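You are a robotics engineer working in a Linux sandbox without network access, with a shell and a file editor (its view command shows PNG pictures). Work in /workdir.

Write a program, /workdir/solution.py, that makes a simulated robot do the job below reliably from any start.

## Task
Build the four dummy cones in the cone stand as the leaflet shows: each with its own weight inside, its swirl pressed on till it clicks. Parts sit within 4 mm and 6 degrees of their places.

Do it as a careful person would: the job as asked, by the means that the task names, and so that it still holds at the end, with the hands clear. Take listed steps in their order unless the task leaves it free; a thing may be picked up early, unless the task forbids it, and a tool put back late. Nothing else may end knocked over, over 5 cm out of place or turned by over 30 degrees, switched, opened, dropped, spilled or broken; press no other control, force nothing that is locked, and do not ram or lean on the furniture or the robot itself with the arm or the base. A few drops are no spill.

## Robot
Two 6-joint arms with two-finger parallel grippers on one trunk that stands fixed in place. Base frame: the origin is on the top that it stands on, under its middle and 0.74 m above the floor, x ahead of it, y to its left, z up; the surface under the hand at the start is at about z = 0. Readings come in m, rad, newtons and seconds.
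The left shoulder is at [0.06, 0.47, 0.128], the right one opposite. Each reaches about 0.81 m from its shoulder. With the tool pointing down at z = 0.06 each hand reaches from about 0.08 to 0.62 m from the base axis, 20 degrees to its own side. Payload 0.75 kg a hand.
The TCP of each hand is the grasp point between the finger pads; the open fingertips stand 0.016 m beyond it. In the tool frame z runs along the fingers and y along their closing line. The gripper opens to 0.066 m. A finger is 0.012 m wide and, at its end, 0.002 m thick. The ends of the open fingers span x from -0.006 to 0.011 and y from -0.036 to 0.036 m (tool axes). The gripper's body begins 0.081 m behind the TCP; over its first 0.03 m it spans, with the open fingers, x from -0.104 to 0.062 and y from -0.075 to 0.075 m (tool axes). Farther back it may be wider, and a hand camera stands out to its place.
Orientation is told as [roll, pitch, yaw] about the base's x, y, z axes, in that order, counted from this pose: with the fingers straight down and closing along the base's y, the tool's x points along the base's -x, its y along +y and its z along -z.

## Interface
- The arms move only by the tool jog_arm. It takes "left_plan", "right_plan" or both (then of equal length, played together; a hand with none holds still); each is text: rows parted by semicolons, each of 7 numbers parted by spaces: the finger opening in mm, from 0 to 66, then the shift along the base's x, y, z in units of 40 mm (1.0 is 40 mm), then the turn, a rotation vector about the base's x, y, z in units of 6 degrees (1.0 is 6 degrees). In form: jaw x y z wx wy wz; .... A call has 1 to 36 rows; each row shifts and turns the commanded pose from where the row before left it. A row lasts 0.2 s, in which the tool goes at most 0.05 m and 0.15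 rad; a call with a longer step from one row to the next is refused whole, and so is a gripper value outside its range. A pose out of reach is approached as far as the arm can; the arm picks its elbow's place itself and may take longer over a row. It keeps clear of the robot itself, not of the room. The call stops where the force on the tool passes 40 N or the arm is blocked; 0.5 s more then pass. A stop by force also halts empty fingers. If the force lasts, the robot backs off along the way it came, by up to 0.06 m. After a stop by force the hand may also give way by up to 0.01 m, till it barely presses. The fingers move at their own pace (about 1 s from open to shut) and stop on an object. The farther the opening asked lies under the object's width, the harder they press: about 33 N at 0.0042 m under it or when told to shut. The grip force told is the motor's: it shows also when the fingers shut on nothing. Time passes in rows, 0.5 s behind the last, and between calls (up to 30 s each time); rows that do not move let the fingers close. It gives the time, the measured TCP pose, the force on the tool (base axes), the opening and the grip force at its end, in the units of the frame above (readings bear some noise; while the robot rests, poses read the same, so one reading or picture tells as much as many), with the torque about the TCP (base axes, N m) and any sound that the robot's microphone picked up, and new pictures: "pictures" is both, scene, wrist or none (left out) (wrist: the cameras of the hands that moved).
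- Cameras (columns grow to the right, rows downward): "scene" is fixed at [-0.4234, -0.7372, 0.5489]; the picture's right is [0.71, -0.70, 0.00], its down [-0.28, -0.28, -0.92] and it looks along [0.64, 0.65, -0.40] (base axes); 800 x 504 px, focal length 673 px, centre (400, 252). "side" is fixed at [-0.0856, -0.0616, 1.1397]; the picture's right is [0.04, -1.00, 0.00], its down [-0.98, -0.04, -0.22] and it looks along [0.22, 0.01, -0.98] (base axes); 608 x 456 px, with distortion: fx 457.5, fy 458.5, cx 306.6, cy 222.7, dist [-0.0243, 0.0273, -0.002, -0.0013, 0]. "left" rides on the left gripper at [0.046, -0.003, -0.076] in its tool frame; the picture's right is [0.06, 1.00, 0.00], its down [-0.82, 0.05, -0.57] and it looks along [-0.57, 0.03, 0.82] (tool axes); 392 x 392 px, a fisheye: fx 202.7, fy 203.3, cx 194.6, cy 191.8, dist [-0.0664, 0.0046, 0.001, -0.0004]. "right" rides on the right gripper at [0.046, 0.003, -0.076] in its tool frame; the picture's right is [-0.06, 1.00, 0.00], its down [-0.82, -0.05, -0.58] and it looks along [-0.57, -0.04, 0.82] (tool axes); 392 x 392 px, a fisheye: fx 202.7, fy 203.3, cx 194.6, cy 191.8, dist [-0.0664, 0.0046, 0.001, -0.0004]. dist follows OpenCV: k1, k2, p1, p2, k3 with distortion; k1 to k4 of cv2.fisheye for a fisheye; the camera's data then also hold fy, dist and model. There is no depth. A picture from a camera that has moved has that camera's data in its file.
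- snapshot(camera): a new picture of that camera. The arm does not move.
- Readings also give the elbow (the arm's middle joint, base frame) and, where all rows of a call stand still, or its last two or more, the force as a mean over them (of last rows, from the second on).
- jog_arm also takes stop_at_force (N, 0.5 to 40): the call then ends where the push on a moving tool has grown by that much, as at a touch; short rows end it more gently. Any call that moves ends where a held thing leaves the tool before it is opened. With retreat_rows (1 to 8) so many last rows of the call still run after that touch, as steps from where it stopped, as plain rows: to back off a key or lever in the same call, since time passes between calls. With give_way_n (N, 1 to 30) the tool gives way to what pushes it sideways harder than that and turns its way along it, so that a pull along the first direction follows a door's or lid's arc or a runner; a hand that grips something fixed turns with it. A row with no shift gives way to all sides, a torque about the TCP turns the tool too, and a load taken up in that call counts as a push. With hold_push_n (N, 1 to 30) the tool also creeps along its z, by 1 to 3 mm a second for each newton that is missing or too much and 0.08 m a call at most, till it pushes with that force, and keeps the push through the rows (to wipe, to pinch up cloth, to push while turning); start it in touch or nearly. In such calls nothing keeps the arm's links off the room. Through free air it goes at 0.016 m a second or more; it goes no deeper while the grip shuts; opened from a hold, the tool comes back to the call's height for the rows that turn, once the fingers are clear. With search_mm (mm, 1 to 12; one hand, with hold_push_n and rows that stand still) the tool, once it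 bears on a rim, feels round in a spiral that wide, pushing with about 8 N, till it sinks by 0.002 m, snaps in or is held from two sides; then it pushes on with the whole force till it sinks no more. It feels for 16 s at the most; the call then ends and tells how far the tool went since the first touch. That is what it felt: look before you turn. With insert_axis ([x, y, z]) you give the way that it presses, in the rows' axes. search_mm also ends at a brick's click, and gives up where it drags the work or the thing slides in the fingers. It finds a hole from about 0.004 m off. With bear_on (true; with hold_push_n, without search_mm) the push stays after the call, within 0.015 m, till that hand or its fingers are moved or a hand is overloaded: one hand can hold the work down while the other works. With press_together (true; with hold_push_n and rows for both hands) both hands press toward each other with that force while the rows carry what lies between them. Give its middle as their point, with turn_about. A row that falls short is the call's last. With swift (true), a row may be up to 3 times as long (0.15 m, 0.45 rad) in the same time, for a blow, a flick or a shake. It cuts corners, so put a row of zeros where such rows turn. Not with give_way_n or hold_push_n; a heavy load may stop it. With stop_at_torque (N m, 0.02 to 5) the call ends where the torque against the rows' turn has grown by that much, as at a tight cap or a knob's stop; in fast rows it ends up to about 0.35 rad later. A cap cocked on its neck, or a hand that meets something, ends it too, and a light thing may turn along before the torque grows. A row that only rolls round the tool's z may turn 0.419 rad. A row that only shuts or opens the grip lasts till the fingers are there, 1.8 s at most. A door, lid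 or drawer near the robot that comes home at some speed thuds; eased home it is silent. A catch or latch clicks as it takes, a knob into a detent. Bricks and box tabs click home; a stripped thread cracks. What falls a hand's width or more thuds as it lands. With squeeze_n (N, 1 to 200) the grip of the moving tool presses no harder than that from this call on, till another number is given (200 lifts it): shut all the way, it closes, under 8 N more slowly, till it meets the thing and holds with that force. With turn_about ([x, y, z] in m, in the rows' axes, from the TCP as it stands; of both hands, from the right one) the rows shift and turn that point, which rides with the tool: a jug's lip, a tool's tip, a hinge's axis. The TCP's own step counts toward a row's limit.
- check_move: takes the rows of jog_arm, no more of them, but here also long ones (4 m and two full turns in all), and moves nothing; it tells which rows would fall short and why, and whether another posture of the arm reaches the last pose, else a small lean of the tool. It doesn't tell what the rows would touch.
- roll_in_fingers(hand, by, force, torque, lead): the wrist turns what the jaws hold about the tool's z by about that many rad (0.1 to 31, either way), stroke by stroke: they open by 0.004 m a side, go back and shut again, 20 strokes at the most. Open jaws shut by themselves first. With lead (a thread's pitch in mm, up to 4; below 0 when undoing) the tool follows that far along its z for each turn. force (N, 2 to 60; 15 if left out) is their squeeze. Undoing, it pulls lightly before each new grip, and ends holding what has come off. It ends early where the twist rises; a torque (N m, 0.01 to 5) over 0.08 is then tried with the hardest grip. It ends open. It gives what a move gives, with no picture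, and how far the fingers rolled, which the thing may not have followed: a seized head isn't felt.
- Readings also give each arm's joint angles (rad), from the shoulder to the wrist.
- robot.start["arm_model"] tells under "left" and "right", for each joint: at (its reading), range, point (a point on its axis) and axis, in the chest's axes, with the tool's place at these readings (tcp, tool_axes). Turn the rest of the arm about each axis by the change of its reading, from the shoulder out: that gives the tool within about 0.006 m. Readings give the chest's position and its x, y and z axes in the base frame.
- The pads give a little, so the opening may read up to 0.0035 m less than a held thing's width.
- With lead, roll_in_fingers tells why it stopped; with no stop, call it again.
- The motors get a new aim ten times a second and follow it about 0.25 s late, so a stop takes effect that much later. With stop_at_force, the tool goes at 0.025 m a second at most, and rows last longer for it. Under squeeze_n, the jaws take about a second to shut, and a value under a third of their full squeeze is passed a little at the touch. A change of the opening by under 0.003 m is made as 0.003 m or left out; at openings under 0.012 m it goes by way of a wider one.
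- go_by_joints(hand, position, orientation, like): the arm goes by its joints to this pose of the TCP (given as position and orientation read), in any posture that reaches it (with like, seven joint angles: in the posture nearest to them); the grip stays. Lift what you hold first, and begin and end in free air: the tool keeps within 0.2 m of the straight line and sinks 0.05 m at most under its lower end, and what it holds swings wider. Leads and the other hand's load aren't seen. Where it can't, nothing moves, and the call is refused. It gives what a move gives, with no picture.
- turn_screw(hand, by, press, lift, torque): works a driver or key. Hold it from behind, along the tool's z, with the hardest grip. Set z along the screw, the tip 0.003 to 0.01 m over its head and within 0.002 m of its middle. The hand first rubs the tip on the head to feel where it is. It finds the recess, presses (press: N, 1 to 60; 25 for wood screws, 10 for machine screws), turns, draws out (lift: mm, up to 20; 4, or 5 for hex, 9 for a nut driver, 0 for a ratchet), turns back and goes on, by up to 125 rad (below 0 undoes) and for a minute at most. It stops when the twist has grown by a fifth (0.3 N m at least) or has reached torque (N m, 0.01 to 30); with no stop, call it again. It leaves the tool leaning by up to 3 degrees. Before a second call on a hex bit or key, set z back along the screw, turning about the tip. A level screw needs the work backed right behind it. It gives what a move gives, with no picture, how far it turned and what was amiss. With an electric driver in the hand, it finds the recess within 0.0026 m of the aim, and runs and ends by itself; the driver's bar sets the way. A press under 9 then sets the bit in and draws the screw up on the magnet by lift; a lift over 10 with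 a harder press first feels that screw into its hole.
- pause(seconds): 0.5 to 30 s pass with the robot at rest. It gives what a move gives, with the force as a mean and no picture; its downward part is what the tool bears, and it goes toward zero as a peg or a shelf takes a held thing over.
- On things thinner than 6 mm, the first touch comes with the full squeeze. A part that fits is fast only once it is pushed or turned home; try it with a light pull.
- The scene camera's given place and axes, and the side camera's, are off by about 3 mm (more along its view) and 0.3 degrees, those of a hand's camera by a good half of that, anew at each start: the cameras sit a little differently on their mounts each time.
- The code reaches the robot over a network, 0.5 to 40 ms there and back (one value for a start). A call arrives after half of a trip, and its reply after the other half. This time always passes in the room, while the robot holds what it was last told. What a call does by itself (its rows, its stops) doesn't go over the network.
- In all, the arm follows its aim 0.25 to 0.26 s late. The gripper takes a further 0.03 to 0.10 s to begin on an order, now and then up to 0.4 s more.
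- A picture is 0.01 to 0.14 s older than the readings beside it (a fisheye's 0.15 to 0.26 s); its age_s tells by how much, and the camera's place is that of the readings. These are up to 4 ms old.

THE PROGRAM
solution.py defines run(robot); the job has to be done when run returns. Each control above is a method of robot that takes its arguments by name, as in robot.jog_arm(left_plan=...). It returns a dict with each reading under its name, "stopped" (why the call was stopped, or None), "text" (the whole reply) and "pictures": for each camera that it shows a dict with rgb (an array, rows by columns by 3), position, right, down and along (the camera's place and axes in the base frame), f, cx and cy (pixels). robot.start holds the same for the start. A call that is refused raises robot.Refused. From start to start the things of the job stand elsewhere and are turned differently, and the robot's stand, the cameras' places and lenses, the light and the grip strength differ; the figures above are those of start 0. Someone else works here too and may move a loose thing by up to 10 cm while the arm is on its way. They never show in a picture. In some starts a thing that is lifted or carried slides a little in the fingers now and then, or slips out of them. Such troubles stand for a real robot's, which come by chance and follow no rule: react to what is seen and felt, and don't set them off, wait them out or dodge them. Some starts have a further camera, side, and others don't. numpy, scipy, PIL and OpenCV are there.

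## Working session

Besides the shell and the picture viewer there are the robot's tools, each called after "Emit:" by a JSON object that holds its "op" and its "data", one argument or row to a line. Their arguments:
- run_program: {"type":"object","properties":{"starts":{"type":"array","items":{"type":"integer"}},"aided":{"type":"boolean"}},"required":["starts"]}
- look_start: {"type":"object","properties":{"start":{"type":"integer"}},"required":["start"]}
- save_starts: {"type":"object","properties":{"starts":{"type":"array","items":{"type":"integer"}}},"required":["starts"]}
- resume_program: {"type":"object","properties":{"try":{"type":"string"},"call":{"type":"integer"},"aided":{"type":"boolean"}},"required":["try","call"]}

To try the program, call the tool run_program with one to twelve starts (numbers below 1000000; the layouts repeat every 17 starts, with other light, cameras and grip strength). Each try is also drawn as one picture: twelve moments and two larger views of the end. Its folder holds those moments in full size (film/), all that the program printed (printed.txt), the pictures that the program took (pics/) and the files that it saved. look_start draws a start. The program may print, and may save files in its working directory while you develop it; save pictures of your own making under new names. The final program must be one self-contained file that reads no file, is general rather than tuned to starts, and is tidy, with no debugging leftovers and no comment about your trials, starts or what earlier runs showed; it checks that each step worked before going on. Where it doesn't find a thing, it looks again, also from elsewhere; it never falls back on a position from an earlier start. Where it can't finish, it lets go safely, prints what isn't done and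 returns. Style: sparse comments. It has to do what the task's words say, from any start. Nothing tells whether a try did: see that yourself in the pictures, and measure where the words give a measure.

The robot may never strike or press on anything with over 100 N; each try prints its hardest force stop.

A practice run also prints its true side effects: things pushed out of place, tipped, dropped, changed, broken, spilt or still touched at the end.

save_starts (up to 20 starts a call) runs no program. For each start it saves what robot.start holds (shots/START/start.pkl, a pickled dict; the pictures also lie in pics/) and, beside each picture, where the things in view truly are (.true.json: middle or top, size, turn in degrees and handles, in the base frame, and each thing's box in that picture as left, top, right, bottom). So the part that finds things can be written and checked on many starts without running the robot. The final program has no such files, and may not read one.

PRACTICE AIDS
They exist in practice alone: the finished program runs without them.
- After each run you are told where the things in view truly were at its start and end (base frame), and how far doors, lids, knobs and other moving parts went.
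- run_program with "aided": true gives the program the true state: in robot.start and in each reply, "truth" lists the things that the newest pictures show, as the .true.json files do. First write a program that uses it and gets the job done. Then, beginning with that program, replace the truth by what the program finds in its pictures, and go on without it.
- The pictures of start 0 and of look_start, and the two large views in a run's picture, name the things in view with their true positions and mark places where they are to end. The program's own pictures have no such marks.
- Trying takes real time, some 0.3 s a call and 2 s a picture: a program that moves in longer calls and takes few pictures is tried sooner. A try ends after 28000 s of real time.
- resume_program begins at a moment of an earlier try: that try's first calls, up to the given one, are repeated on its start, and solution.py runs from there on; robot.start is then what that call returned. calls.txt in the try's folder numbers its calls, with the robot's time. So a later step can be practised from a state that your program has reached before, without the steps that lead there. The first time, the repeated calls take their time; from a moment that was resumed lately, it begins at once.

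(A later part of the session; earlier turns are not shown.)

```bash
cd /workdir && cat src/d_world.py
```

```text
class World:
    """What is known of the bench: the fixtures, the parts and both arms' errors."""

    def __init__(self, arms):
        size = len(ARM_SPREAD)
        self.arms = arms
        self.blocks = {arms[0]: slice(0, size), arms[1]: slice(size, 2 * size),
                       "stand": slice(2 * size, 2 * size + 3), "rack": slice(2 * size + 3, None)}
        self.state = np.zeros(2 * size + 6)
        self.covariance = np.diag(np.r_[ARM_SPREAD, ARM_SPREAD, [.1] * 6] ** 2)
        self.fixtures = {}
        self.leaflet, self.leaflet_scores = None, 0
        self.parts = []

    def fixture(self, name, state=None):
        return flat_pose(*(self.state if state is None else state)[self.blocks[name]])

    def hole(self, slot):
        return self.fixture("stand") @ pose((0, HOLES[slot], 0))

    def seated(self, kind, slot):
        return next((p for p in self.parts if (p.place, p.kind, p.slot) == ("stand", kind, slot)),
                    None)

    def hidden(self, eye, points, but=None):
        """Which points lie behind the stand's top or behind a part."""
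        hidden = np.zeros(len(points), bool)
        for part in self.parts:
            if part is not but:
                hidden |= part.covers(eye, points - eye, .98, .0015)
        if "stand" in self.fixtures:
            share = (STAND_TOP - eye[2]) / np.minimum(points[:, 2] - eye[2], -1e-6)
            x, y, _ = carried(inverse(self.fixture("stand")), eye + share[:, None] * (points - eye)).T
            hidden |= (share < .98) & (x > -.058) & (x < .037) & (abs(y) < .168)
        return hidden

    def contrast(self, eye, points, part):
        """Which way the tone changes from the part's outline to what lies behind it."""
        behind = np.zeros((len(points), 3))
        if part.name not in TINTS:
            return behind
        for other in sorted(self.parts, key=lambda p: -np.linalg.norm(p.middle - eye)):
            if other is not part and other.name in TINTS:
                behind[other.covers(eye, points - eye)] = TINTS[other.name]
        return unit(behind - TINTS[part.name])

    def adjust(self, arm, picture, start, fixtures, reaches, anchors=None):
        """One iterated Kalman update from the fixtures' edges.

        Anchors are rough pixels of the stand's edges to begin from. Gives the new state, its
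        covariance, and for each fixture the share and number of edges that were found.
        """
        own, joints = self.blocks[arm], arm.joints(arm.reading)
        state, information = start.copy(), np.linalg.inv(self.covariance)
        owner = np.concatenate([[name] * len(edges) for name, edges in fixtures.items()])

        def camera(errors):
            return arm.true_pose(arm.reading, errors, joints) @ arm.mount

        picture.pose = camera(state[own])
        by_errors = np.array([twist_between(picture.pose, camera(state[own] + 1e-4 * e)) / 1e-4
                              for e in np.eye(len(ARM_SPREAD))]).T
        for reach in ([] if anchors is None else [None] * 3) + list(reaches):
            edges = np.vstack([carried_edges(self.fixture(name, state), model)
                               for name, model in fixtures.items()])
            points, (pixels, normals) = edges[:, :3], picture.trace(edges)
            visible = (picture.sample(picture.clear, pixels) > 0) & ~self.hidden(picture.eye, points)
            if reach is None:
                found, strength = pixels.copy(), .01 * (owner == "stand")
                found[owner == "stand"] = anchors
            else:
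                found, strength = picture.find_edges(pixels, normals, reach)
                strength = strength * visible * min(1, (2 / reach) ** 2)
            error, slopes = ((found - pixels) * normals).sum(1), picture.slopes(points, normals)
            J = np.zeros((len(points), len(state)))
            J[:, own] = -np.hstack([slopes, np.cross(points - picture.eye, slopes)]) @ by_errors
            for name in fixtures:
                lever = points - self.fixture(name, state)[:3, 3]
                J[:, self.blocks[name]] = (np.c_[slopes[:, :2], np.cross(lever, slopes)[:, 2]]
                                           * (owner == name)[:, None])
            step = np.zeros(len(state))
            for power in 1, 1, 2, 2:
                weight = strength / (1 + ((error - J @ step) * 2.5 / (reach or 999)) ** 2) ** power
                normal = J.T @ (J * weight[:, None]) + information
                step = np.linalg.solve(normal, J.T @ (weight * error) - information @ (state - start))
            state = state + step
            picture.pose = camera(state[own])
        good = (strength > 0) & (abs(error - J @ step) < .8)
        match = {name: (good[owner == name].sum() / max(visible[owner == name].sum(), 1),
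                        good[owner == name].sum()) for name in fixtures}
        return state, np.linalg.inv(normal), match

    def accept(self, state, covariance):
        for part in self.parts:
            if part.place in self.fixtures:
                part.pose = (self.fixture(part.place, state) @ inverse(self.fixture(part.place))
                             @ part.pose)
        self.state, self.covariance = state, covariance
        for arm in self.arms:
            arm.errors = state[self.blocks[arm]]

    def lock_on(self, arm, picture):
        """Searches the whole picture for the stand."""
        rough, results = picture.pose, []
        for guess in picture.stand_guesses():
            picture.pose, start = rough, self.state.copy()
            if "stand" not in self.fixtures:
                start[self.blocks["stand"]] = guess
            anchors = picture.project(carried(flat_pose(*guess), STAND_EDGES[:, :3]))
            results.append(self.adjust(arm, picture, start, {**self.fixtures, "stand": STAND_EDGES},
                                       (6, 5, 4, 3, 3, 2, 2), anchors))
            if results[-1][2]["stand"][0] > .75:
                break
        state, covariance, match = max(results, key=lambda result: np.prod(result[2]["stand"]))
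        _note('lock', arm.side, fmt(match))  # DEV
        if match["stand"][0] > .6 and match["stand"][1] > 80:
            self.accept(state, covariance)
            self.fixtures["stand"], arm.calibrated = STAND_EDGES, True

    def find_rack(self, arm, picture):
        """Takes the rack as found once a picture shows all four weights in it."""
        fixtures = {**self.fixtures, "rack": RACK_EDGES}
        for guess in picture.rack_guesses():
            start = self.state.copy()
            start[self.blocks["rack"]] = guess
            state, covariance, match = self.adjust(arm, picture, start, fixtures, (4, 3, 2, 2))
            weights = self.name_weights(picture, self.fixture("rack", state))
            _note('rack', fmt(match), [w.name for w in weights])  # DEV
            if weights and match["rack"][0] > .55 and match["rack"][1] > 22:
                self.accept(state, covariance)
                self.fixtures = fixtures
                self.parts += weights
                return

    @staticmethod
    def name_weights(picture, rack):
        """The weights in the rack, told apart by their colours; none if that is not plain."""
        posts = [Part("steel", rack @ pose((0, y, RACK_FLOOR))) for y in POCKETS]
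        masks, shares = [picture.coloured(name) for name in WEIGHTS], np.zeros((4, 4))
        for share, post in zip(shares, posts):
            rows, columns, rays = picture.around(post.middle, .06)
            own = post.covers(picture.eye, rays, grow=-.003) & (picture.clear[rows, columns] > 0)
            for other in posts:
                if other is not post:
                    own &= ~other.covers(picture.eye, rays)
            if own.sum() > 8:
                share += [mask[rows, columns][own].mean() for mask in masks]
        pockets, names = linear_sum_assignment(-shares)
        _note('votes', (shares * 10).ravel())  # DEV
        if shares[pockets, names].min() < .35:
            return []
        return [Part(WEIGHTS[n], posts[p].pose, "rack") for p, n in zip(pockets, names)]

    def locate_camera(self, arm, picture):
        """Improves the arm's calibration from the fixtures that a hand picture shows."""
        local = np.arange(len(self.state))[self.blocks[arm]][-6:]
        self.state[local] = self.covariance[local] = self.covariance[:, local] = 0
        self.covariance[local, local] = ARM_SPREAD[-6:] ** 2
        if arm.calibrated:
            unsure = np.sqrt(np.diag(self.covariance)[self.blocks[arm]][3:6]).max() > .008
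            state, covariance, match = self.adjust(arm, picture, self.state, self.fixtures,
                                                   (8, 6, 4, 3, 2, 2) if unsure else (3, 2, 2))
            _note('track', arm.side, unsure, fmt(match), state[local] * 1e3)  # DEV
            if match["stand"][0] > .55 and match["stand"][1] > 25:
                self.accept(state, covariance)
        else:
            self.lock_on(arm, picture)
        self.accept(self.state, self.covariance)
        picture.pose = arm.tool @ arm.mount
        if arm.calibrated and "rack" not in self.fixtures:
            self.find_rack(arm, picture)
            picture.pose = arm.tool @ arm.mount

    def find_leaflet(self, picture):
        """Adds up the evidence of all pictures so far; the leaflet cannot overlap the stand."""
        self.leaflet_scores = self.leaflet_scores + picture.leaflet_scores()
        behind_stand = SWEEP_X > self.fixture("stand")[0, 3] + .04
        self.leaflet = flat_pose(*peaks(self.leaflet_scores * behind_stand[:, None], 1)[0])
        _note('leaflet', twist_between(np.eye(4), self.leaflet)[[0, 1, 5]] * [1e3, 1e3, 57.3])  # DEV

    def leaflet_distance(self, points):
        if self.leaflet is None:
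            return np.ones(points.shape[:-1])
        local = carried(inverse(self.leaflet), points)
        face = unit(LEAFLET_SLOPE[::-1] * (-1, 1, 1))
        return np.maximum(local @ face, box_distance(local, (0, -LEAFLET_HALF, -1),
                                                     (.195, LEAFLET_HALF, LEAFLET_SLOPE[2])))

    def fixture_distance(self, points):
        """Distance to all that is not a part: stand, rack, leaflet, camera mast and arm bases."""
        mast = unit(np.array([-.4, 0, 1]))
        distances = [self.leaflet_distance(points) - .006,
                     np.linalg.norm(points - (points @ mast)[..., None] * mast, axis=-1) - .04]
        posts = [((0, 0), .052, .1)] + [(arm.shoulder[:2], radius, top) for arm in self.arms
                                        for radius, top in ((.068, .16), (.105, .012))]
        for centre, radius, top in posts:
            radial = np.linalg.norm(points[..., :2] - centre, axis=-1) - radius
            distances.append(np.maximum(radial, points[..., 2] - top))
        boxes = {"stand": [((-.056, -.167, -1), (.035, .167, STAND_TOP)),
                           ((-.056, -.187, -1), (.035, .187, .005))],
                 "rack": [((-.019, -.109, -1), (.019, .109, RACK_TOP)),
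                          ((-.012, -.13, -1), (.012, .13, .005))]}
        for name in self.fixtures:
            local = carried(inverse(self.fixture(name)), points)
            distances += [box_distance(local, low, high) for low, high in boxes[name]]
        return np.min(distances, 0)

    def distance(self, points, but=()):
        return np.min([self.fixture_distance(points)]
                      + [part.distance(points) for part in self.parts if part not in but], 0)

    def votes(self, picture, part, mask, radius=.075):
        """Rays near the part: +1 where they show its colour, 0 where it would be hidden, else -1."""
        rows, columns, rays = picture.around(part.middle, radius)
        points = picture.eye + rays * np.linalg.norm(part.middle - picture.eye)
        clear = picture.clear[rows, columns] > 0
        votes = np.where(mask[rows, columns], 1., self.hidden(picture.eye, points, part) - 1.)
        return rows, columns, rays, votes * clear

    def colour_mask(self, picture, name, but=None):
        """Where the picture shows that colour, other than on parts that are accounted for."""
        mask = picture.coloured(name)
        if name == "cone":
            mask |= (picture.light < -1.1) & (picture.chroma > .12) & (abs(picture.hue - 35) < 45)
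        mask = (mask & (picture.clear > 0)).astype(np.uint8)
        mask = cv2.morphologyEx(mask, cv2.MORPH_OPEN, np.ones((3, 3)))
        contours, _ = cv2.findContours(mask, cv2.RETR_EXTERNAL, cv2.CHAIN_APPROX_SIMPLE)
        rows, columns = np.nonzero(cv2.drawContours(mask, contours, -1, 1, -1))
        rays = picture.rays_at(rows, columns)
        for part in self.parts:
            if part.place != "bench" and part is not but:
                known = part.covers(picture.eye, rays, grow=.003 if picture.fisheye else .008)
                mask[rows[known], columns[known]] = 0
        return mask

    def detect(self, picture, name):
        """Parts of that name which the picture shows standing on the bench."""
        mask = self.colour_mask(picture, name)
        unexplained, found = mask.copy(), []
        for _ in range(12):
            depth = cv2.distanceTransform(unexplained, cv2.DIST_L2, 3)
            row, column = np.unravel_index(depth.argmax(), depth.shape)
            if depth[row, column] < 4:
                break
            cv2.circle(unexplained, (int(column), int(row)), int(2 * depth[row, column]), 0, -1)
            ray = picture.rays_at(row, column)
            spot = picture.at_height(ray, .06 if name == "cone" else .025)
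            part = Part(name, pose(spot * (1, 1, 0)))
            scale = np.linalg.norm(spot - picture.eye) / picture.focal[0]
            if (not on_bench(spot) or ray[2] > -.28 or self.leaflet_distance(spot) < -.01
                    or depth[row, column] * scale < .4 * part.radius):
                continue
            rows, columns, rays, votes = self.votes(picture, part, mask)
            picture.climb(part, rays, votes, .002 * np.eye(6)[:2])
            inside = votes[part.covers(picture.eye, rays)]
            shown = (inside > 0).sum() / max(len(inside), 1)
            if shown < .45 or (inside < 0).sum() > .36 * (inside > 0).sum():
                continue
            share, _ = picture.fit(part, np.diag([.01, .01, .001, .004, .004, .001]), self)
            if share > .55:
                own = part.covers(picture.eye, rays, grow=.004)
                hull = cv2.convexHull(np.c_[columns[own], rows[own]].astype(np.int32))
                for image in mask, unexplained:
                    cv2.fillConvexPoly(image, hull, 0)
                part.doubt = scale * (3 if picture.fisheye else 6) / (shown * share * -ray[2])
                part.seen_in = picture
                part.quality = (shown, share)  # DEV
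                found.append(part)
        return found

    def find_in_hand(self, picture, arm, pivot):
        """Fits the held part, which may have slid or turned between the pads."""
        part, prior, axes = arm.held, arm.held.pose, np.kron(np.eye(2), arm.tool[:3, :3])
        share, count = picture.fit(part, axes * (.002, .0005, .002, .005, .03, .005), self, pivot)
        fits = [(share * count + 4, share, part.pose)]
        _note('inhand', round(share, 2), count)  # DEV
        if share < .75:
            for x, z, turn in product((-.006, 0, .006), (-.005, 0, .005, .01), (-.2, 0, .2)):
                part.pose = nudged(prior, axes @ (x, 0, z, 0, turn, 0), carried(prior, pivot))
                share, count = picture.fit(part, axes * (.006, .0005, .008, .01, .15, .01), self,
                                           pivot, prior, (7, 5, 3, 2, 2))
                fits.append((share * count, share, part.pose))
        _, share, part.pose = max(fits, key=lambda fit: fit[0])
        return share > .45

    def missing(self, picture, part):
        """Whether the picture plainly shows bare bench where the part should be."""
        rows, columns, rays, votes = self.votes(picture, part, picture.coloured(part.name))
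        inside = part.covers(picture.eye, rays)
        bare = (picture.light[rows, columns] > -.6) & (picture.chroma[rows, columns] < .11)
        return inside.sum() > 30 and (bare & (votes < 0))[inside].mean() > .75

    def update_parts(self, picture):
        """Brings the list of standing cones and swirls up to date with a picture."""
        for name in ("cone",) + SWIRLS:
            known = [p for p in self.parts if (p.name, p.place) == (name, "bench")]
            self.parts = [p for p in self.parts if p not in known]
            for new in self.detect(picture, name):
                old = min(known, key=lambda p: apart(p.pose, new.pose), default=None)
                if old is None or apart(old.pose, new.pose) > .045:
                    known.append(new)
                    continue
                if new.doubt < 3 * old.doubt:
                    old.pose, old.doubt = new.pose, new.doubt
                    old.quality = new.quality  # DEV
                old.seen_in = picture
            self.parts += known
            for part in known:
                if part.seen_in is not picture and self.missing(picture, part):
                    _note('missing', part.name, part.pose[:3, 3] * 1e3)  # DEV
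                    self.parts.remove(part)
```

```bash
cd /workdir && cat src/f_job.py
```

```text
KINDS = ("cone", "weight", "swirl")


def wanted(kind, slot):
    return {"cone": "cone", "weight": WEIGHTS[slot], "swirl": SWIRLS[slot]}[kind]


class Job:
    """Finds the parts and builds the cones, checking each step."""

    def __init__(self, robot):
        self.robot = robot
        self.arms = [Arm(robot, "left"), Arm(robot, "right")]
        self.world = World(self.arms)
        self.planner = Planner(self.world)
        self.unread, self.hints, self.trouble = [], [], None

    def look(self, arm):
        picture = arm.picture()
        self.world.locate_camera(arm, picture)
        if arm.held:
            arm.held.pose = arm.tool @ arm.hold
        return picture

    def travel(self, arm, target):
        for other in self.arms:
            if other is not arm:
                self.park(other)
        path, arm.parked = self.planner.route(arm, arm.within_reach(target)), False
        if not arm.move(path, picture=True):
            raise Setback("the %s arm was stopped on its way" % arm.side)

    def park(self, arm):
        if not arm.parked:
            arm.jaw = arm.jaw if arm.held else WIDE_OPEN
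            rest = arm.from_polar((.3 * arm.outward, .24, .22, 0, 0, 0))
            arm.parked = arm.move(self.planner.route(arm, rest))
        if not arm.parked:
            raise Setback("the %s arm was stopped on its way back" % arm.side)

    def scan(self, arm, point, back=.06, height=.22, roll=0.):
        """Looks at a point of the bench with a hand camera, if there is room for that."""
        view = arm.within_reach(pose((*point[:2], height), UP * (arm.bearing(point) + roll))
                                @ pose((-back, 0, 0)) @ FINGERS_DOWN)
        if (arm.stretch(view) > REACH + .003
                or self.planner.clearance(view, hand_shape(WIDE_OPEN)) < .025):
            return
        arm.jaw = WIDE_OPEN
        self.travel(arm, view)
        picture = self.look(arm)
        self.unread.append((arm, arm.reading, picture))

    def read_pictures(self):
        """Looks for the leaflet and the loose parts, with the latest calibration."""
        for arm, reading, picture in self.unread:
            if arm:
                picture.pose = arm.true_pose(reading) @ arm.mount
            self.world.find_leaflet(picture)
        for _, _, picture in self.unread:
            self.world.update_parts(picture)
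        self.unread = []

    def overview(self):
        for arm in self.arms:
            self.park(arm)
        for camera in self.robot.start["pictures"]:
            if camera not in ("left", "right"):
                picture = Picture(self.robot.snapshot(camera=camera)["pictures"][camera])
                picture.balance()
                self.unread.append((None, None, picture))
        self.read_pictures()

    def survey(self):
        """Finds the stand, the rack and the leaflet, and calibrates both arms against them."""
        world = self.world
        for arm in self.arms:
            side = arm.outward
            for x, y in (.3, .08), (.3, -.02), (.38, .08), (.22, .08), (.3, .18), (.2, -.05):
                if not arm.calibrated:
                    self.scan(arm, np.array([x, side * y]), .1)
            if not arm.calibrated:
                raise Setback("the %s hand camera does not find the stand" % arm.side)
            for y, back, height, roll in (.12, .2, .16, 0), (.06, .08, .16, .9), (0, .04, .2, -.3):
                point = carried(world.fixture("stand"), (0, side * y, 0))
                self.scan(arm, point, back, height, side * roll)
        for x, roll in (-.05, 1.), (-.13, .6), (-.16, -.4), (.1, 0):
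            for arm in self.arms[::-1]:
                if "rack" not in world.fixtures:
                    point = carried(world.fixture("stand"), (x, 0, 0))
                    self.scan(arm, point, .03, .19, arm.outward * roll)
        if "rack" not in world.fixtures:
            raise Setback("the weights are not found")
        self.overview()
        _note('parts', [(p.name, *(p.pose[:2, 3] * 1e3).round().tolist()) for p in world.parts])  # DEV

    def lacking(self, kinds):
        names = [wanted(kind, slot) for kind in kinds for slot in range(4)]
        known = [part.name for part in self.world.parts]
        return sorted({name for name in names if known.count(name) < names.count(name)})

    def search(self, kinds):
        """Looks from one place after another till no part of these kinds is lacking."""
        views = [(arm, near + offset, back) for arm, near in self.hints
                 for offset, back in ((0, .02), (0, .14))]
        self.hints = []
        for view in views:
            if self.lacking(kinds):
                self.scan(*view)
                self.read_pictures()
        if self.lacking(kinds):
            self.overview()
        cones_first = 1 if "cone" in self.lacking(kinds) else -1
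        for arm in self.arms[::cones_first]:
            for bearing, radius in ((0, .5), (-.5, .52), (-1, .52), (-1.5, .4), (-1.5, .22),
                                    (-.5, .24), (.6, .24)):
                if self.lacking(kinds):
                    point = arm.from_polar((bearing * arm.outward, radius, 0, 0, 0, 0))[:3, 3]
                    self.scan(arm, point, .03, .25)
                    self.read_pictures()

    def sight(self, arm, part):
        """Measures a part anew from close by."""
        world, before, picture = self.world, part.pose, self.look(arm)
        world.update_parts(picture)
        if part.place != "bench" or part.kind == "weight":
            share, _ = picture.fit(part, np.diag([.002, .002, .0005, .01, .01, .001]), world)
            part.quality = (0, share)  # DEV
            if share > .5:
                part.seen_in = picture
        if part.seen_in is not picture:
            self.forget(arm, part)
            raise Setback("the %s is not where it was" % part.name)
        _note('sight', part.name, part.pose[:3, 3] * 1e3, np.round(part.quality, 2) * 100)  # DEV
        return apart(before, part.pose)

    def forget(self, arm, part):
        if part in self.world.parts:
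            self.world.parts.remove(part)
        self.hints = [(arm, part.middle)]

    def pick(self, arm, part, tilt, spin):
        def grip(height=0.):
            return pose(part.pose[:3, 3] + UP * height) @ grasp(part.kind, tilt, spin)

        hover = .035 + part.height - GRIP_HEIGHT[part.kind]
        arm.jaw = OPENING[part.kind]
        self.travel(arm, grip(hover))
        if (self.sight(arm, part) > .025
                or self.planner.clearance(grip(), hand_shape(arm.jaw), self.planner.with_(part)) < 0):
            raise Setback("the %s needs another grip" % part.name)
        arm.settle(arm.within_reach(grip(min(hover - .018, .04))), .002)
        if not arm.go(grip(), .005, stop_at_force=18, picture=True):
            raise Setback("the fingers met something beside the %s" % part.name)
        if self.sight(arm, part) > .008:
            raise Setback("the %s has moved" % part.name)
        arm.settle(grip(), .0014)
        arm.set_jaw(0)
        _note('grip', arm.opening)  # DEV
        if abs(arm.opening - 2 * part.radius + .0015) > .004:
            raise Setback("the fingers missed the %s" % part.name)
        hold = inverse(arm.tool) @ pose(part.pose[:3, 3], UP * spin)
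        hold[1, 3] -= carried(hold, UP * GRIP_HEIGHT[part.kind])[1]
        arm.held, arm.hold, part.place = part, hold, "hand"
        if not arm.lift(.03):
            raise Setback("the %s did not come up" % part.name)

    def check_hold(self, arm):
        """Measures how the part sits in the fingers; gives how far that has changed."""
        part, before, picture = arm.held, arm.hold, self.look(arm)
        pivot = pose(UP * GRIP_HEIGHT[part.kind])
        if not arm.grips() or not self.world.find_in_hand(picture, arm, pivot[:3, 3]):
            raise Setback("the %s is not seen in the fingers" % part.name)
        arm.hold = inverse(arm.tool) @ part.pose
        _note('hold', twist_between(before @ pivot, arm.hold @ pivot) * 1e3, arm.opening)  # DEV
        return picture

    def put(self, arm, slot, spot):
        """Sets the held part into its slot, or on a spot of the bench if one is given."""
        part, kind, planner = arm.held, arm.held.kind, self.planner
        depth = ENTRY[kind] - SEAT[kind] if spot is None else 0.

        def foot():
            return (planner.seat(kind, slot) if spot is None else spot)[:3, 3]

        def aim(height):
            T = pose(turn=unit(np.cross(part.pose[:3, 2], UP)) * lean(part.pose)) @ part.pose
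            T[:3, 3] = foot() + UP * height
            return T @ inverse(arm.hold)

        def lower(height):
            for _ in range(3):
                free = arm.go(aim(height), .004, stop_at_force=12)
                gap = part.pose[2, 3] - foot()[2] - height
                _note('down', round(height * 1e3), free, twist_between(aim(height), arm.tool) * 1e3, arm.force)  # DEV
                if not arm.grips():
                    raise Setback("the %s slipped out" % part.name)
                if gap < .0025 or not free:
                    break
            return gap < .004

        beside = planner.in_slot(slot) if spot is None else []
        for _ in range(3):
            stand = planner.put_pose(arm, foot(), depth + .008, beside)
            if stand is None:
                raise Setback("the %s cannot be set down with this grip" % part.name)
            self.travel(arm, raised(stand, depth + .025) @ inverse(arm.hold))
            self.world.update_parts(self.check_hold(arm))
            if planner.allows(arm, aim(0), depth + .008, beside):
                break
        arm.go(arm.within_reach(aim(depth + .011)), .01, picture=True)
        self.check_hold(arm)
        arm.settle(aim(depth + .007), .001 if depth else .002, GRIP_HEIGHT[kind])
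        stages = {"cone": (.028, .001), "weight": (.046, .024, .001), "swirl": (.004,)}[kind]
        arm.clicked = False
        if not all(lower(height) for height in (stages if depth else (-.001,))):
            raise Setback("the %s does not go down" % part.name)
        if kind == "swirl" and depth:
            self.press(arm, aim(0))
        part.pose, arm.held = pose(foot()), None
        part.place, part.slot = ("stand", slot) if depth else ("bench", None)
        arm.set_jaw(RELEASE[kind])
        arm.lift(.045, picture=True)
        if depth:
            self.verify(arm, part)
            part.home = kind != "swirl" or arm.clicked
            if not part.home:
                raise Setback("the %s swirl did not click" % part.name)

    @staticmethod
    def press(arm, home):
        """Presses harder and harder till the swirl clicks."""
        for push in 12, 20, 27, 33, 39, 45, 51:
            if arm.clicked:
                break
            free = arm.go(home, .002, touching=True, push=push)
            _note('press', push, twist_between(home, arm.tool) * 1e3, arm.force, arm.clicked)  # DEV
            if not free or not -.005 < arm.tool[2, 3] - home[2, 3] < .006:
                break
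        arm.go(arm.tool, touching=True)

    def verify(self, arm, part):
        """Makes sure that a part which was let go sits where it should."""
        picture, expected = self.look(arm), part.pose
        share, _ = picture.fit(part, np.diag([.001, .001, .002, .015, .015, .001]), self.world)
        error, part.pose = twist_between(expected, part.pose), expected
        _note('placed', part.name, part.slot, round(share, 2), error * 1e3)  # DEV
        if share < .5 or np.linalg.norm(error[:3] * (1, 1, .7)) > .004:
            self.forget(arm, part)
            raise Setback("the %s is not seen in its place" % part.name)

    def open_slots(self, kind):
        def done(kind, slot):
            return any(p.home and (p.kind, p.slot) == (kind, slot) for p in self.world.parts)

        return [slot for slot in range(4) if not done(kind, slot)
                and all(done(earlier, slot) for earlier in KINDS[:KINDS.index(kind)])]

    def fit_next(self, kind):
        """Takes one part a leg further; the slots that are hardest to reach are filled first."""
        world, choices = self.world, []
        self.search([kind])
        if self.lacking([kind]): raise RuntimeError('lost %s' % self.lacking([kind]))  # DEV
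        for slot in self.open_slots(kind):
            plans = [(*self.planner.plan(part, slot), part, slot) for part in world.parts
                     if part.name == wanted(kind, slot) and not part.home]
            choices += sorted((p for p in plans if np.isfinite(p[0])), key=lambda p: p[0])[:1]
        if not choices:
            raise Setback("no further %s is found within reach" % kind)
        cost, arm, tilt, spin, spot, part, slot = max(
            choices, key=lambda c: np.linalg.norm(world.hole(c[6])[:3, 3] - c[1].shoulder))
        _note('PLAN', part.name, slot, round(cost, 1), arm.side, round(np.degrees(tilt)), spot if spot is None else spot[:2, 3] * 1e3)  # DEV
        part.failed_grips.append((arm, tilt))
        self.pick(arm, part, tilt, spin)
        for attempts_left in 2, 1, 0:
            try:
                self.put(arm, slot, spot)
                break
            except Setback as setback:
                _note('RETRY', setback, arm.reply['stopped'])  # DEV
                if not attempts_left or not arm.grips():
                    raise
                self.back_off(arm)
        part.failed_grips.pop()

    def back_off(self, arm):
        """Lifts the hand, and what it holds, clear of the things on the bench."""
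        lowest = arm.held.pose[2, 3] if arm.held else arm.tool[2, 3] - .02
        arm.lift(np.clip(.11 - lowest, .01, .09))

    def recover(self):
        """Leaves both hands empty and in free air."""
        for arm in self.arms:
            if arm.parked:
                continue
            if arm.grips():
                self.back_off(arm)
                self.set_aside(arm)
            if arm.held:
                self.forget(arm, arm.held)
                arm.held = None
            if arm.jaw == 0:
                arm.set_jaw(max(arm.opening + .012, .03))
            self.back_off(arm)

    def set_aside(self, arm):
        for spot in self.planner.free_spots(arm.held, [arm], 3):
            try:
                return self.put(arm, None, spot)
            except Setback:
                if not arm.grips():
                    return
                self.back_off(arm)
        for _ in range(3):
            arm.go(raised(arm.tool, -max(arm.held.pose[2, 3], 0)), .005, stop_at_force=10)

    def persevere(self, step, finished, tries):
        while tries and not finished():
            try:
                step()
            except (Setback, self.robot.Refused) as setback:
                _note('SETBACK', setback, [arm.reply['stopped'] for arm in self.arms])  # DEV
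                tries, self.trouble = tries - 1, setback
                self.recover()

    def build(self):
        for arm in self.arms:
            arm.picture()
        self.persevere(self.survey, lambda: "rack" in self.world.fixtures
                       and all(arm.calibrated for arm in self.arms), 3)
        self.search(KINDS)
        for kind in KINDS:
            self.persevere(lambda: self.fit_next(kind), lambda: not self.open_slots(kind), 4)
        for arm in self.arms:
            self.park(arm)
        print("home:", sum(p.home for p in self.world.parts))


def run(robot):
    Job(robot).build()
```

```bash
cd /workdir && cat dev/build.sh dev/harness.py dev/lg.py dev/replay.py dev/rep.py dev/ed.py dev/t5.py; ls runs | tail -30; python3 dev/rep.py 010
```

```text
#!/bin/bash
cd /workdir
if [ "$1" = final ]; then cat src/*.py | grep -v '# DEV$' > solution.py; else cat src/*.py $1 dev/harness.py > solution.py; fi
cat src/*.py dev/harness.py > dev/sol.py


import pickle as _pickle, time as _time, traceback as _tb
class _Rec:
    def __init__(s, robot):
        s._r = robot; s.start = robot.start; s.Refused = robot.Refused; s.log = [('start', {}, robot.start, 0)]; s.t = _time.process_time()
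    def __getattr__(s, name):
        def call(**kw):
            dt = _time.process_time() - s.t
            try:
                r = getattr(s._r, name)(**kw)
            except s.Refused as e:
                s.log.append((name, kw, 'REFUSED ' + str(e), dt)); raise
            finally:
                s.t = _time.process_time()
            s.log.append((name, kw, r, dt)); return r
        return call
_run = run
def run(robot):
    global _note
    r = _Rec(robot); f = open('notes.txt', 'w')
    def _note(*a): print(len(r.log) - 1, *a, file=f)
    np.set_printoptions(suppress=True, linewidth=220, precision=1)
    try:
        _run(r)
    except Exception:
        _tb.print_exc(file=f); print(_tb.format_exc()[-150:])
    finally:
        import shutil, inspect
        try: shutil.copy(inspect.getfile(_run), 'sol.py')
        except Exception as e: print(e)
        f.close(); _pickle.dump(r.log, open('log.pkl', 'wb'))
def _note(*a): pass
def fmt(m): return {k: (round(float(v[0]), 2), int(v[1])) for k, v in m.items()}
import sol,pickle,sys; from sol import *
np.set_printoptions(suppress=True,linewidth=250,precision=1)
class Rb: pass
def load(run):
    L=pickle.load(open(f'/workdir/runs/{run}/log.pkl','rb')); rb=Rb(); rb.start=L[0][2]; return L,rb
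def rows(t): return np.array([[float(v) for v in r.split()] for r in t.split(';')])
def lags(run):
    L,rb=load(run); out=[]
    for side in 'left','right':
        a=Arm(rb,side); cmd=a.reading; q=np.delete(rb.start[side+'_joint angles'],2); prev=a.reading
        for i,(n,kw,r,dt) in enumerate(L):
            if n!='jog_arm' or side+'_plan' not in kw or isinstance(r,str): continue
            R=rows(kw[side+'_plan'])
            for w in R: cmd=nudged(cmd,np.r_[w[1:4]*.04,np.radians(w[4:]*6)])
            a.read(r)
            if r['stopped']: cmd=a.reading
            J=a.jacobian(a.reading)
            out.append((side,i,len(R),np.linalg.solve(J,twist_between(prev,a.reading)),np.linalg.solve(J,twist_between(a.reading,cmd)),a.polar(a.reading),twist_between(a.reading,cmd))); prev=a.reading
    return out
if __name__=='__main__':
    for side,i,n,mv,lag,pol,tw in lags(sys.argv[1]): print(side[0],i,n,'r%.2f'%pol[1],'moved',' '.join('%7.1f'%v for v in mv*1e3),' | lag',' '.join('%6.1f'%v for v in lag*1e3))
from montage import montage
def overlay(W,p,label='',extra=()):
    im=np.ascontiguousarray(p.rgb[...,::-1].astype(np.uint8)); k=1.2
    im=cv2.resize(im,None,fx=k,fy=k,interpolation=cv2.INTER_CUBIC)
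    def dots(pts,c):
        for u in p.project(pts):
            if np.isfinite(u).all() and abs(u).max()<2000: cv2.circle(im,tuple(int(x*16) for x in (u+.5)*k-.5),10,c,-1,cv2.LINE_AA,4)
    for n,e in W.fixtures.items():
        pts=carried(W.fixture(n),e[:,:3]); dots(pts[~W.hidden(p.eye,pts)],(0,255,0))
    for q in list(W.parts)+list(extra): dots(q.edges(p.eye)[0][:,:3],(0,0,255))
    if W.leaflet is not None:
        a=np.array([0,.21,0]); dots(carried(W.leaflet,np.vstack([line(-a,a,30),line(a,a+LEAFLET_SLOPE,20),line(-a,-a+LEAFLET_SLOPE,20)])[:,:3]),(255,0,255))
    cv2.putText(im,label,(5,15),0,.5,(0,255,255),1)
    return im[:int(310*k)] if p.fisheye else im
def things(L,upto=None):
    T={}
    for n,k,r,d in L[:upto]:
        if not isinstance(r,str):
            for x in r.get('truth') or []: T[tuple(x['centre'])]=x
    return list(T.values())
def wrists(L):
    for i,(n,k,r,d) in enumerate(L):
        if n=='jog_arm' and not isinstance(r,str):
            for s in r.get('pictures') or {}: yield i,s,r
# replays a logged run through the program that made it and draws what it believed
import sys,pickle,importlib.util,os
from lg import overlay,montage,np,cv2
run=sys.argv[1]; want=set(eval(sys.argv[2])) if len(sys.argv)>2 else set()
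src=f'/workdir/runs/{run}/sol.py'
if not os.path.exists(src) or os.environ.get('NEW'): src='/workdir/dev/sol.py'
spec=importlib.util.spec_from_file_location('old',src); S=importlib.util.module_from_spec(spec); spec.loader.exec_module(S)
L=pickle.load(open(f'/workdir/runs/{run}/log.pkl','rb'))
class End(BaseException): pass
class Rb:
    start=L[0][2]; i=0
    class Refused(Exception): pass
    def __getattr__(s,name):
        def call(**kw):
            s.i+=1
            if s.i>=len(L) or (want and s.i>max(want)): raise End
            n,k,r,d=L[s.i]
            if n!=name: print('diverged at',s.i,n,name); raise End
            if isinstance(r,str): raise s.Refused(r)
            return r
        return call
rb=Rb(); ims=[]; pend=[]
J=S.Job(rb); init=S.Picture.__init__
def flush():
    for i,p in pend: ims.append(overlay(J.world,p,str(i)))
    pend.clear()
def hook(s,d):
    flush(); init(s,d)
    if rb.i in want: pend.append((rb.i,s))
S.Picture.__init__=hook
rd=S.Arm.read
def read(s,r): flush(); rd(s,r)
S.Arm.read=read
if os.environ.get('V'): S._note=lambda *a: print(rb.i,*a) if rb.i in want else None
try: J.build()
except End: pass
except Exception as e: import traceback; print(traceback.format_exc()[-700:])
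flush()
if ims: cv2.imwrite('/workdir/v/a.png',montage(ims,min(len(ims),int(os.environ.get('C',4)))))
import sys,glob,re,numpy as np
for d in sorted(glob.glob(f'/workdir/runs/{sys.argv[1]}_start*'),key=lambda s:int(s.split('start')[1])):
    N=open(d+'/notes.txt').read().split('\n'); print('==',d.split('/')[-1],'plans',sum('PLAN' in l for l in N),end=' ')
    num=lambda l:[float(x) for x in re.findall(r'-?\d+\.?\d*',l)]
    print('push',[int(num(l)[1]) for l in N if ' press ' in l and 'True' in l],'minshare hand',min([num(l)[1] for l in N if 'inhand' in l],default=0),'placed',min([num(l)[2] for l in N if ' placed ' in l],default=0))
    plan=''
    for l in N:
        s=re.sub(' +',' ',l)[:230]
        if 'PLAN' in l: plan=s
        bad=any(k in l for k in ('SETBACK','RETRY','missing','Error','NOTE'))
        if ' hold ' in l and l[0].isdigit():
            v=num(l)[1:7]; bad|=max(map(abs,v[:3]))>2.5 or abs(v[4])>45
        if ' placed ' in l and l[0].isdigit():
            v=num(l); bad|=v[2]<.7 or np.linalg.norm(np.array(v[3:6])*(1,1,.7))>2.5
        if bad:
            if plan: print('  ',plan); plan=''
            print('     ',s)

def sub(p,*pairs):
    p='/workdir/src/'+p; s=open(p).read()
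    for a,b in pairs:
        assert s.count(a)==1,(p,a,s.count(a))
        s=s.replace(a,b)
    open(p,'w').write(s)
def cut(p,a,b,new):
    p='/workdir/src/'+p; s=open(p).read(); i=s.index(a); j=s.index(b,i) if b else len(s)
    open(p,'w').write(s[:i]+new+s[j:])
import re,sys
src=open('replay.py').read().replace("try: J.build()","""fit=S.Picture.fit; G={}
def f(s,part,*a,**k):
    q=fit(s,part,*a,**k)
    if s.fisheye and np.linalg.norm(part.middle-s.eye)<.2:
        r,c,rays=s.around(part.middle,.07); m=part.covers(s.eye,rays,grow=-.001)&~part.covers(s.eye,rays,grow=-.004)&(s.clear[r,c]>0)
        if m.sum()>5 and part.place!='stand': G.setdefault(part.name,[]).append(np.median(s.tone[r[m],c[m]],0))
    return q
S.Picture.fit=f
try: J.build()""")
exec(src)
print({k:np.median(v,0).round().tolist() for k,v in G.items()})
002_start3
004_start3
005_start14
005_start15
005_start16
005_start4
005_start5
005_start6
006_start8
007_start4
007_start5
007_start6
008_start5
008_start6
009_start4
009_start5
009_start6
010_start0
010_start1
010_start10
010_start11
010_start12
010_start2
010_start3
010_start7
010_start9
== 010_start0 plans 12 push [27, 33, 27, 12] minshare hand 0.59 placed 0.74
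   14 PLAN cone 2 0.0 left 5 None
      28 RETRY the cone does not go down stopped in row 3 (left hand): the force on the tool changed by as much as was asked; the commanded pose now lies on the row's line, as far along as the tool got
   173 PLAN cream 0 1.1 right 25 None
      182 hold [-10.7 -0.5 5.9 -4.1 -39.8 1.7] 0.0529
      189 RETRY the cream does not go down stopped in row 3 (right hand): the force on the tool changed by as much as was asked; the commanded pose now lies on the row's line, as far along as the tool got
      197 RETRY the cream does not go down stopped in row 3 (right hand): the force on the tool changed by as much as was asked; the commanded pose now lies on the row's line, as far along as the tool got
      200 hold [10.6 0.3 -5.2 -0.6 86.4 0.3] 0.0528
== 010_start1 plans 14 push [27, 20, 20, 33] minshare hand 0.28 placed 0.86
   217 PLAN cream 0 0.0 left 5 None
      226 hold [ 1.5 -0.6 16.3 -4.9 -68.1 0.1] 0.05
      227 hold [ 0.5 0.3 -0. -7.1 46. 0.4] 0.05
== 010_start2 plans 14 push [27, 20, 27, 12] minshare hand 0.17 placed 0.79
   97 PLAN cone 3 0.0 right 0 None
      107 hold [-0.5 -0.1 8.7 -5.3 -0.1 0. ] 0.0528
   130 PLAN blue 1 0.2 right 5 None
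      143 RETRY the blue does not go down stopped in row 3 (right hand): the force on the tool changed by as much as was asked; the commanded pose now lies on the row's line, as far along as the tool got
   158 PLAN brass 2 0.0 right 0 None
      164 hold [ 1.2 -0.3 -0.1 10.7 -80.9 0.8] 0.017
   191 PLAN cream 0 0.7 right 20 None
      198 hold [ 7.2 -0.2 21.4 4.5 72.3 -2. ] 0.0482
== 010_start3 plans 15 push [33, 33, 12, 45] minshare hand 0.65 placed 0.78
   65 PLAN cone 3 2.5 left 0 [180. -40.]
      67 missing cone [398.1 205.3 0.1]
      67 SETBACK the cone is not where it was [None, None]
   138 PLAN brass 2 0.0 right 0 None
      149 hold [-1.9 -0.3 4.4 4.7 3.4 -0. ] 0.0168
   230 PLAN brown 3 0.0 right 0 None
      236 hold [ -2.6 -0.2 1. -0.6 -45.8 -0. ] 0.052
      239 RETRY the brown does not go down stopped in row 5 (right hand): the force on the tool changed by as much as was asked; the commanded pose now lies on the row's line, as far along as the tool got
      241 hold [ 3.5 0.1 -1.3 2.2 -19.1 0.1] 0.052
      257 RETRY the brown swirl did not click None
      257 SETBACK the brown swirl did not click [None, None]
== 010_start7 plans 14 push [33, 33, 33, 20] minshare hand 0.55 placed 0.81
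   41 PLAN cone 3 2.5 left 0 [180. 40.]
      49 hold [ -0.1 -0.1 7.7 -1.5 -42.7 -0. ] 0.0517
   73 PLAN cone 3 2.9 left 40 None
      79 hold [ -2.6 0. -4.7 5. -53.7 -3.7] 0.0513
== 010_start9 plans 17 push [20, 20, 27, 27] minshare hand 0.62 placed 0.81
   41 PLAN cone 3 2.5 left 0 [180. 40.]
      43 missing cone [413.8 383.3 0. ]
      43 SETBACK the cone is not where it was [None, None]
== 010_start10 plans 16 push [33, 33, 20, 33] minshare hand 0.72 placed 0.82
   221 PLAN cream 0 0.4 left 5 None
      224 missing cream [ 97.5 -55.6 0. ]
      224 SETBACK the cream is not where it was [None, None]
== 010_start11 plans 14 push [27, 33, 33, 20] minshare hand 0.64 placed 0.79
   43 PLAN cone 3 0.7 right 10 None
      49 SETBACK the right arm was stopped [None, None]
   139 PLAN cream 0 1.1 right 25 None
      154 RETRY the cream swirl did not click None
      154 SETBACK the cream swirl did not click [None, None]
== 010_start12 plans 13 push [33, 27, 27, 33] minshare hand 0.62 placed 0.79
   151 PLAN cream 0 2.3 right 35 None
      153 SETBACK the cream is not where it was [None, None]
   156 PLAN cream 0 2.3 right 35 None
      165 hold [ 0.1 -0.1 1.3 -2.2 84.5 2. ] 0.0524
```

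View /workdir/start0/pics/000_scene.png

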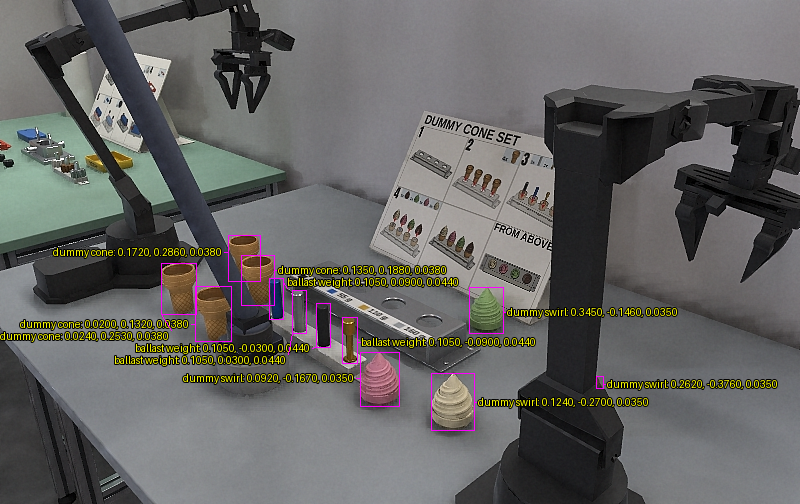

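```bash
cd /workdir/dev && V=1 C=3 OMP_NUM_THREADS=1 python3 replay.py 010_start0 "[181,182,183,191,192,200]" 2>&1 | cut -c1-200 | grep -v track
```

```text
181 put cost 0.5665469412890083
181 route 0.16 31 19
182 inhand 0.64 30
182 hold [-10.7  -0.5   5.9  -4.1 -39.8   1.7] 0.0529
183 inhand 0.62 35
183 hold [ -0.3   0.    0.3  -3.2 -24.5   1.2] 0.0529
183 settle 0 [-1.9 -1.5 -5.7] [-1.7  0.2  0. ]
191 inhand 0.62 35
191 hold [ 0.7 -0.  -0.7 -0.3 -4.1  0.1] 0.0528
192 inhand 0.62 35
192 hold [-0.  -0.  -0.2 -0.1 -4.7  0. ] 0.0528
192 settle 0 [-0.9 -0.4 -6.7] [-0.3  0.3  0. ]
200 inhand 0.59 33
200 hold [10.6  0.3 -5.2 -0.6 86.4  0.3] 0.0528
200 settle 0 [ 2.4  9.6 -9.7] [ 4.1 -1.4  0. ]
```

View /workdir/v/a.png

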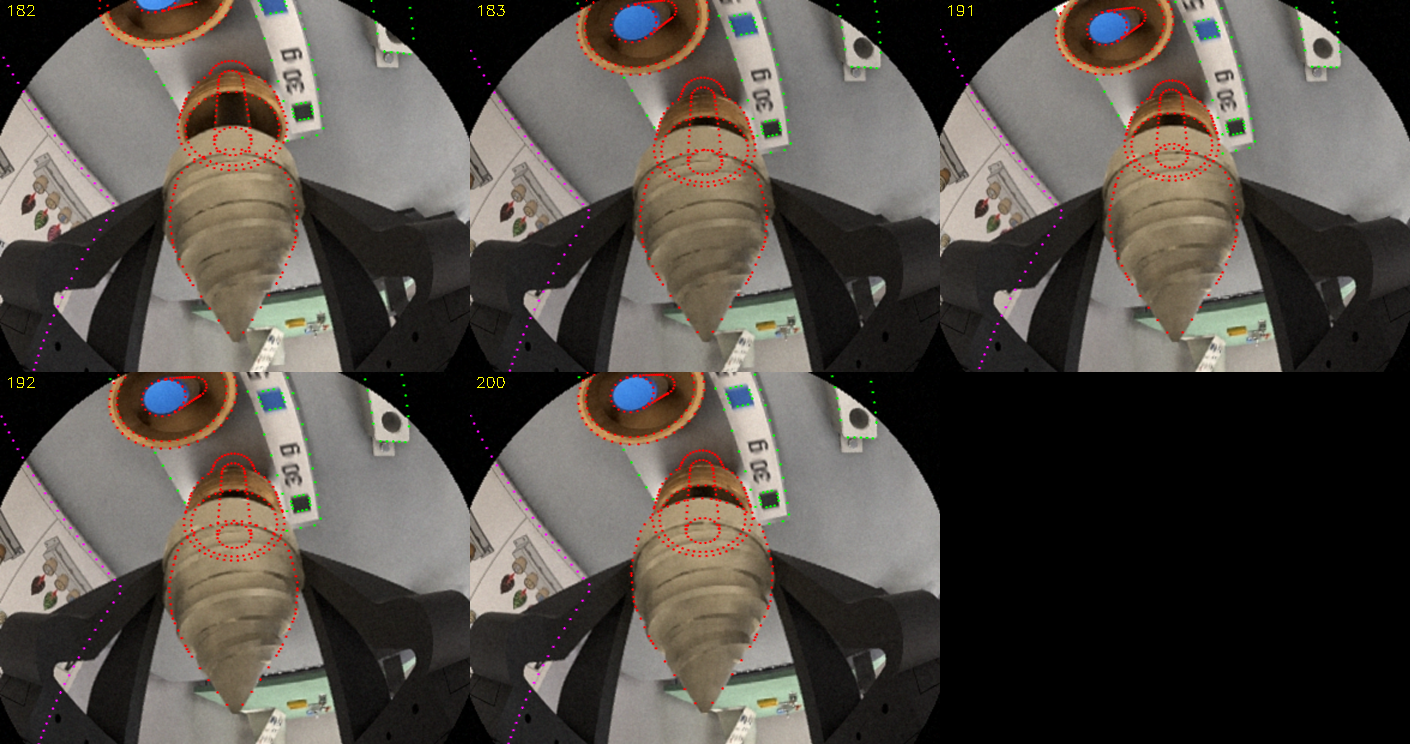

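```bash
cd /workdir/dev && grep -v track ../runs/010_start3/notes.txt | awk '$1>=230' | sed 's/  */ /g' | cut -c1-130 | head -70; V=1 C=3 OMP_NUM_THREADS=1 python3 replay.py 010_start3 "[232,233,236,237,241,242]" >/dev/null 2>&1
```

```text
230 placed green 2 0.79 [ 0.9 -0.4 0.8 2.5 -0.8 -0. ]
230 PLAN brown 3 0.0 right 0 None
230 route 0.19 33 14
231 sight brown [ 522.2 -356. -0.7] [96. 97.]
231 settle 0 [ -1.8 -4.3 -49.2] [-0. 0.3 -0. ]
232 settle 1 [-1.2 -0.3 -1.4] [-0. 0.2 -0. ]
233 sight brown [ 522.7 -355.6 -0. ] [97. 82.]
233 settle 0 [0.6 0.4 1.8] [-0.3 -0. 0.3]
234 grip 0.052
235 put cost 0.0022321795500324054
235 route 0.15 27 12
236 inhand 0.65 31
236 hold [ -2.6 -0.2 1. -0.6 -45.8 -0. ] 0.052
237 inhand 0.78 38
237 hold [-0. -0.1 0.1 0.6 2.9 0. ] 0.052
237 settle 0 [-0.6 -0.4 -7.3] [-0.2 0.4 0. ]
238 settle 1 [ 0.1 0.1 -0.5] [-0. 0.1 -0. ]
239 down 4 False [ 0.4 0.1 9.7 1.5 -5.5 0. ] [-1.6 -2.3 0.8]
239 RETRY the brown does not go down stopped in row 5 (right hand): the force on the tool changed by as much as was asked; the com
240 put cost 0.008317797589414876
240 route 0.13 14 1
241 inhand 0.71 37
241 hold [ 3.5 0.1 -1.3 2.2 -19.1 0.1] 0.052
242 inhand 0.69 34
242 hold [ 0.6 0.1 -0.5 -1. -18.2 -0.1] 0.052
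242 settle 0 [-0.6 -0.9 -7.8] [-1. 1.4 0. ]
243 settle 1 [1.1 0.7 1.2] [ 0.1 -0. -0.1]
244 settle 2 [1.1 1.1 1.3] [ 0.2 -0.3 -0. ]
245 settle 3 [0.1 0.5 0.6] [ 0.1 -0.4 -0.1]
246 down 4 True [ 2.7 1.7 2.6 7.6 -6.9 0. ] [0.5 1.3 2.6]
247 down 4 True [ 1.3 0.1 -1.8 4.7 -4. -0. ] [4.4 3.7 7.7]
248 press 12 [ 0.9 0.5 2. -1.5 -10.3 -0.9] [ 5.3 3. 18.2] False
249 press 20 [ 0.1 0. 2.3 -0.6 -8.5 4.8] [ 9. 4.9 22.3] False
250 press 27 [-0.2 -0.6 2.2 2.9 -1.4 6. ] [ 3.7 2.7 21.7] False
251 press 33 [-0.2 -0.6 2.3 0.1 1.4 2. ] [ 0.4 0.1 20.4] False
252 press 39 [-0.2 -0.6 2.2 0.6 2.8 -3.2] [ 2.4 0.4 23.9] False
253 press 45 [-0.3 -0.1 2.1 -4.4 -1.6 -7.4] [ 1.5 -0.4 31.4] False
254 press 51 [ 0.2 0.1 2.1 -0.8 -4. -4.5] [-0.2 -1.2 5.1] False
257 placed brown 3 0.84 [ 0.8 0.3 0.3 -0.5 -1.7 -0. ]
257 RETRY the brown swirl did not click None
257 SETBACK the brown swirl did not click [None, None]
258 PLAN brown 3 0.7 right 10 None
258 route 0.15 32 3
259 sight brown [ 395.6 -220.7 73.1] [ 0. 75.]
259 settle 0 [ -1.1 -1.6 -50. ] [-0.3 0.6 0. ]
260 settle 1 [ 0.6 -1.3 -0.9] [-0.1 0. -0.2]
261 sight brown [ 395.3 -220.8 73.6] [ 0. 66.]
261 settle 0 [-0.4 0.8 0.8] [-0.1 -0.1 0. ]
262 grip 0.052
263 put cost 0.09265199911780093
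263 route 0.13 14 1
264 inhand 0.78 36
264 hold [-0.3 -0.1 -0.6 -1.7 0.8 0.3] 0.052
265 inhand 0.65 31
265 hold [-0.1 -0. 0.2 -0.1 4.3 0. ] 0.052
265 settle 0 [-0.2 -1. -7.5] [-0. -0.2 -0. ]
266 settle 1 [ 1.1 -0.2 -0.6] [-0.1 -0.1 -0. ]
267 settle 2 [0.1 0. 1.7] [ 0.1 -0.1 -0.1]
268 settle 3 [0.4 0.2 0.2] [-0. -0.1 -0. ]
269 down 4 True [ 1. 0.3 1. -1.8 -1.8 0. ] [0.8 1. 2. ]
270 press 12 [ 0.6 -0. 0.8 3.3 -5.7 -3.3] [ 2.2 2.1 17.3] False
271 press 20 [-0.7 -0.6 0.8 -0.9 1.1 -3.5] [ 2.3 3.1 16.1] False
272 press 27 [-0.9 -0.4 0.8 -1.3 1. 5.5] [ 1.9 1.9 17.8] False
273 press 33 [-1. -0.4 0.8 -0.5 1.5 5.6] [ 4.2 2.7 21.1] False
274 press 39 [-1. -0.4 0.8 1. 1.2 1.8] [ 0.5 1.5 22.3] False
275 press 45 [-0.6 -0.6 0.3 -1.6 1.9 -1.5] [ 1.2 1. 24.9] True
278 placed brown 3 0.8 [ 1.4 0.6 0.2 3.4 -3.9 -0. ]
278 route 0.18 25 17
```

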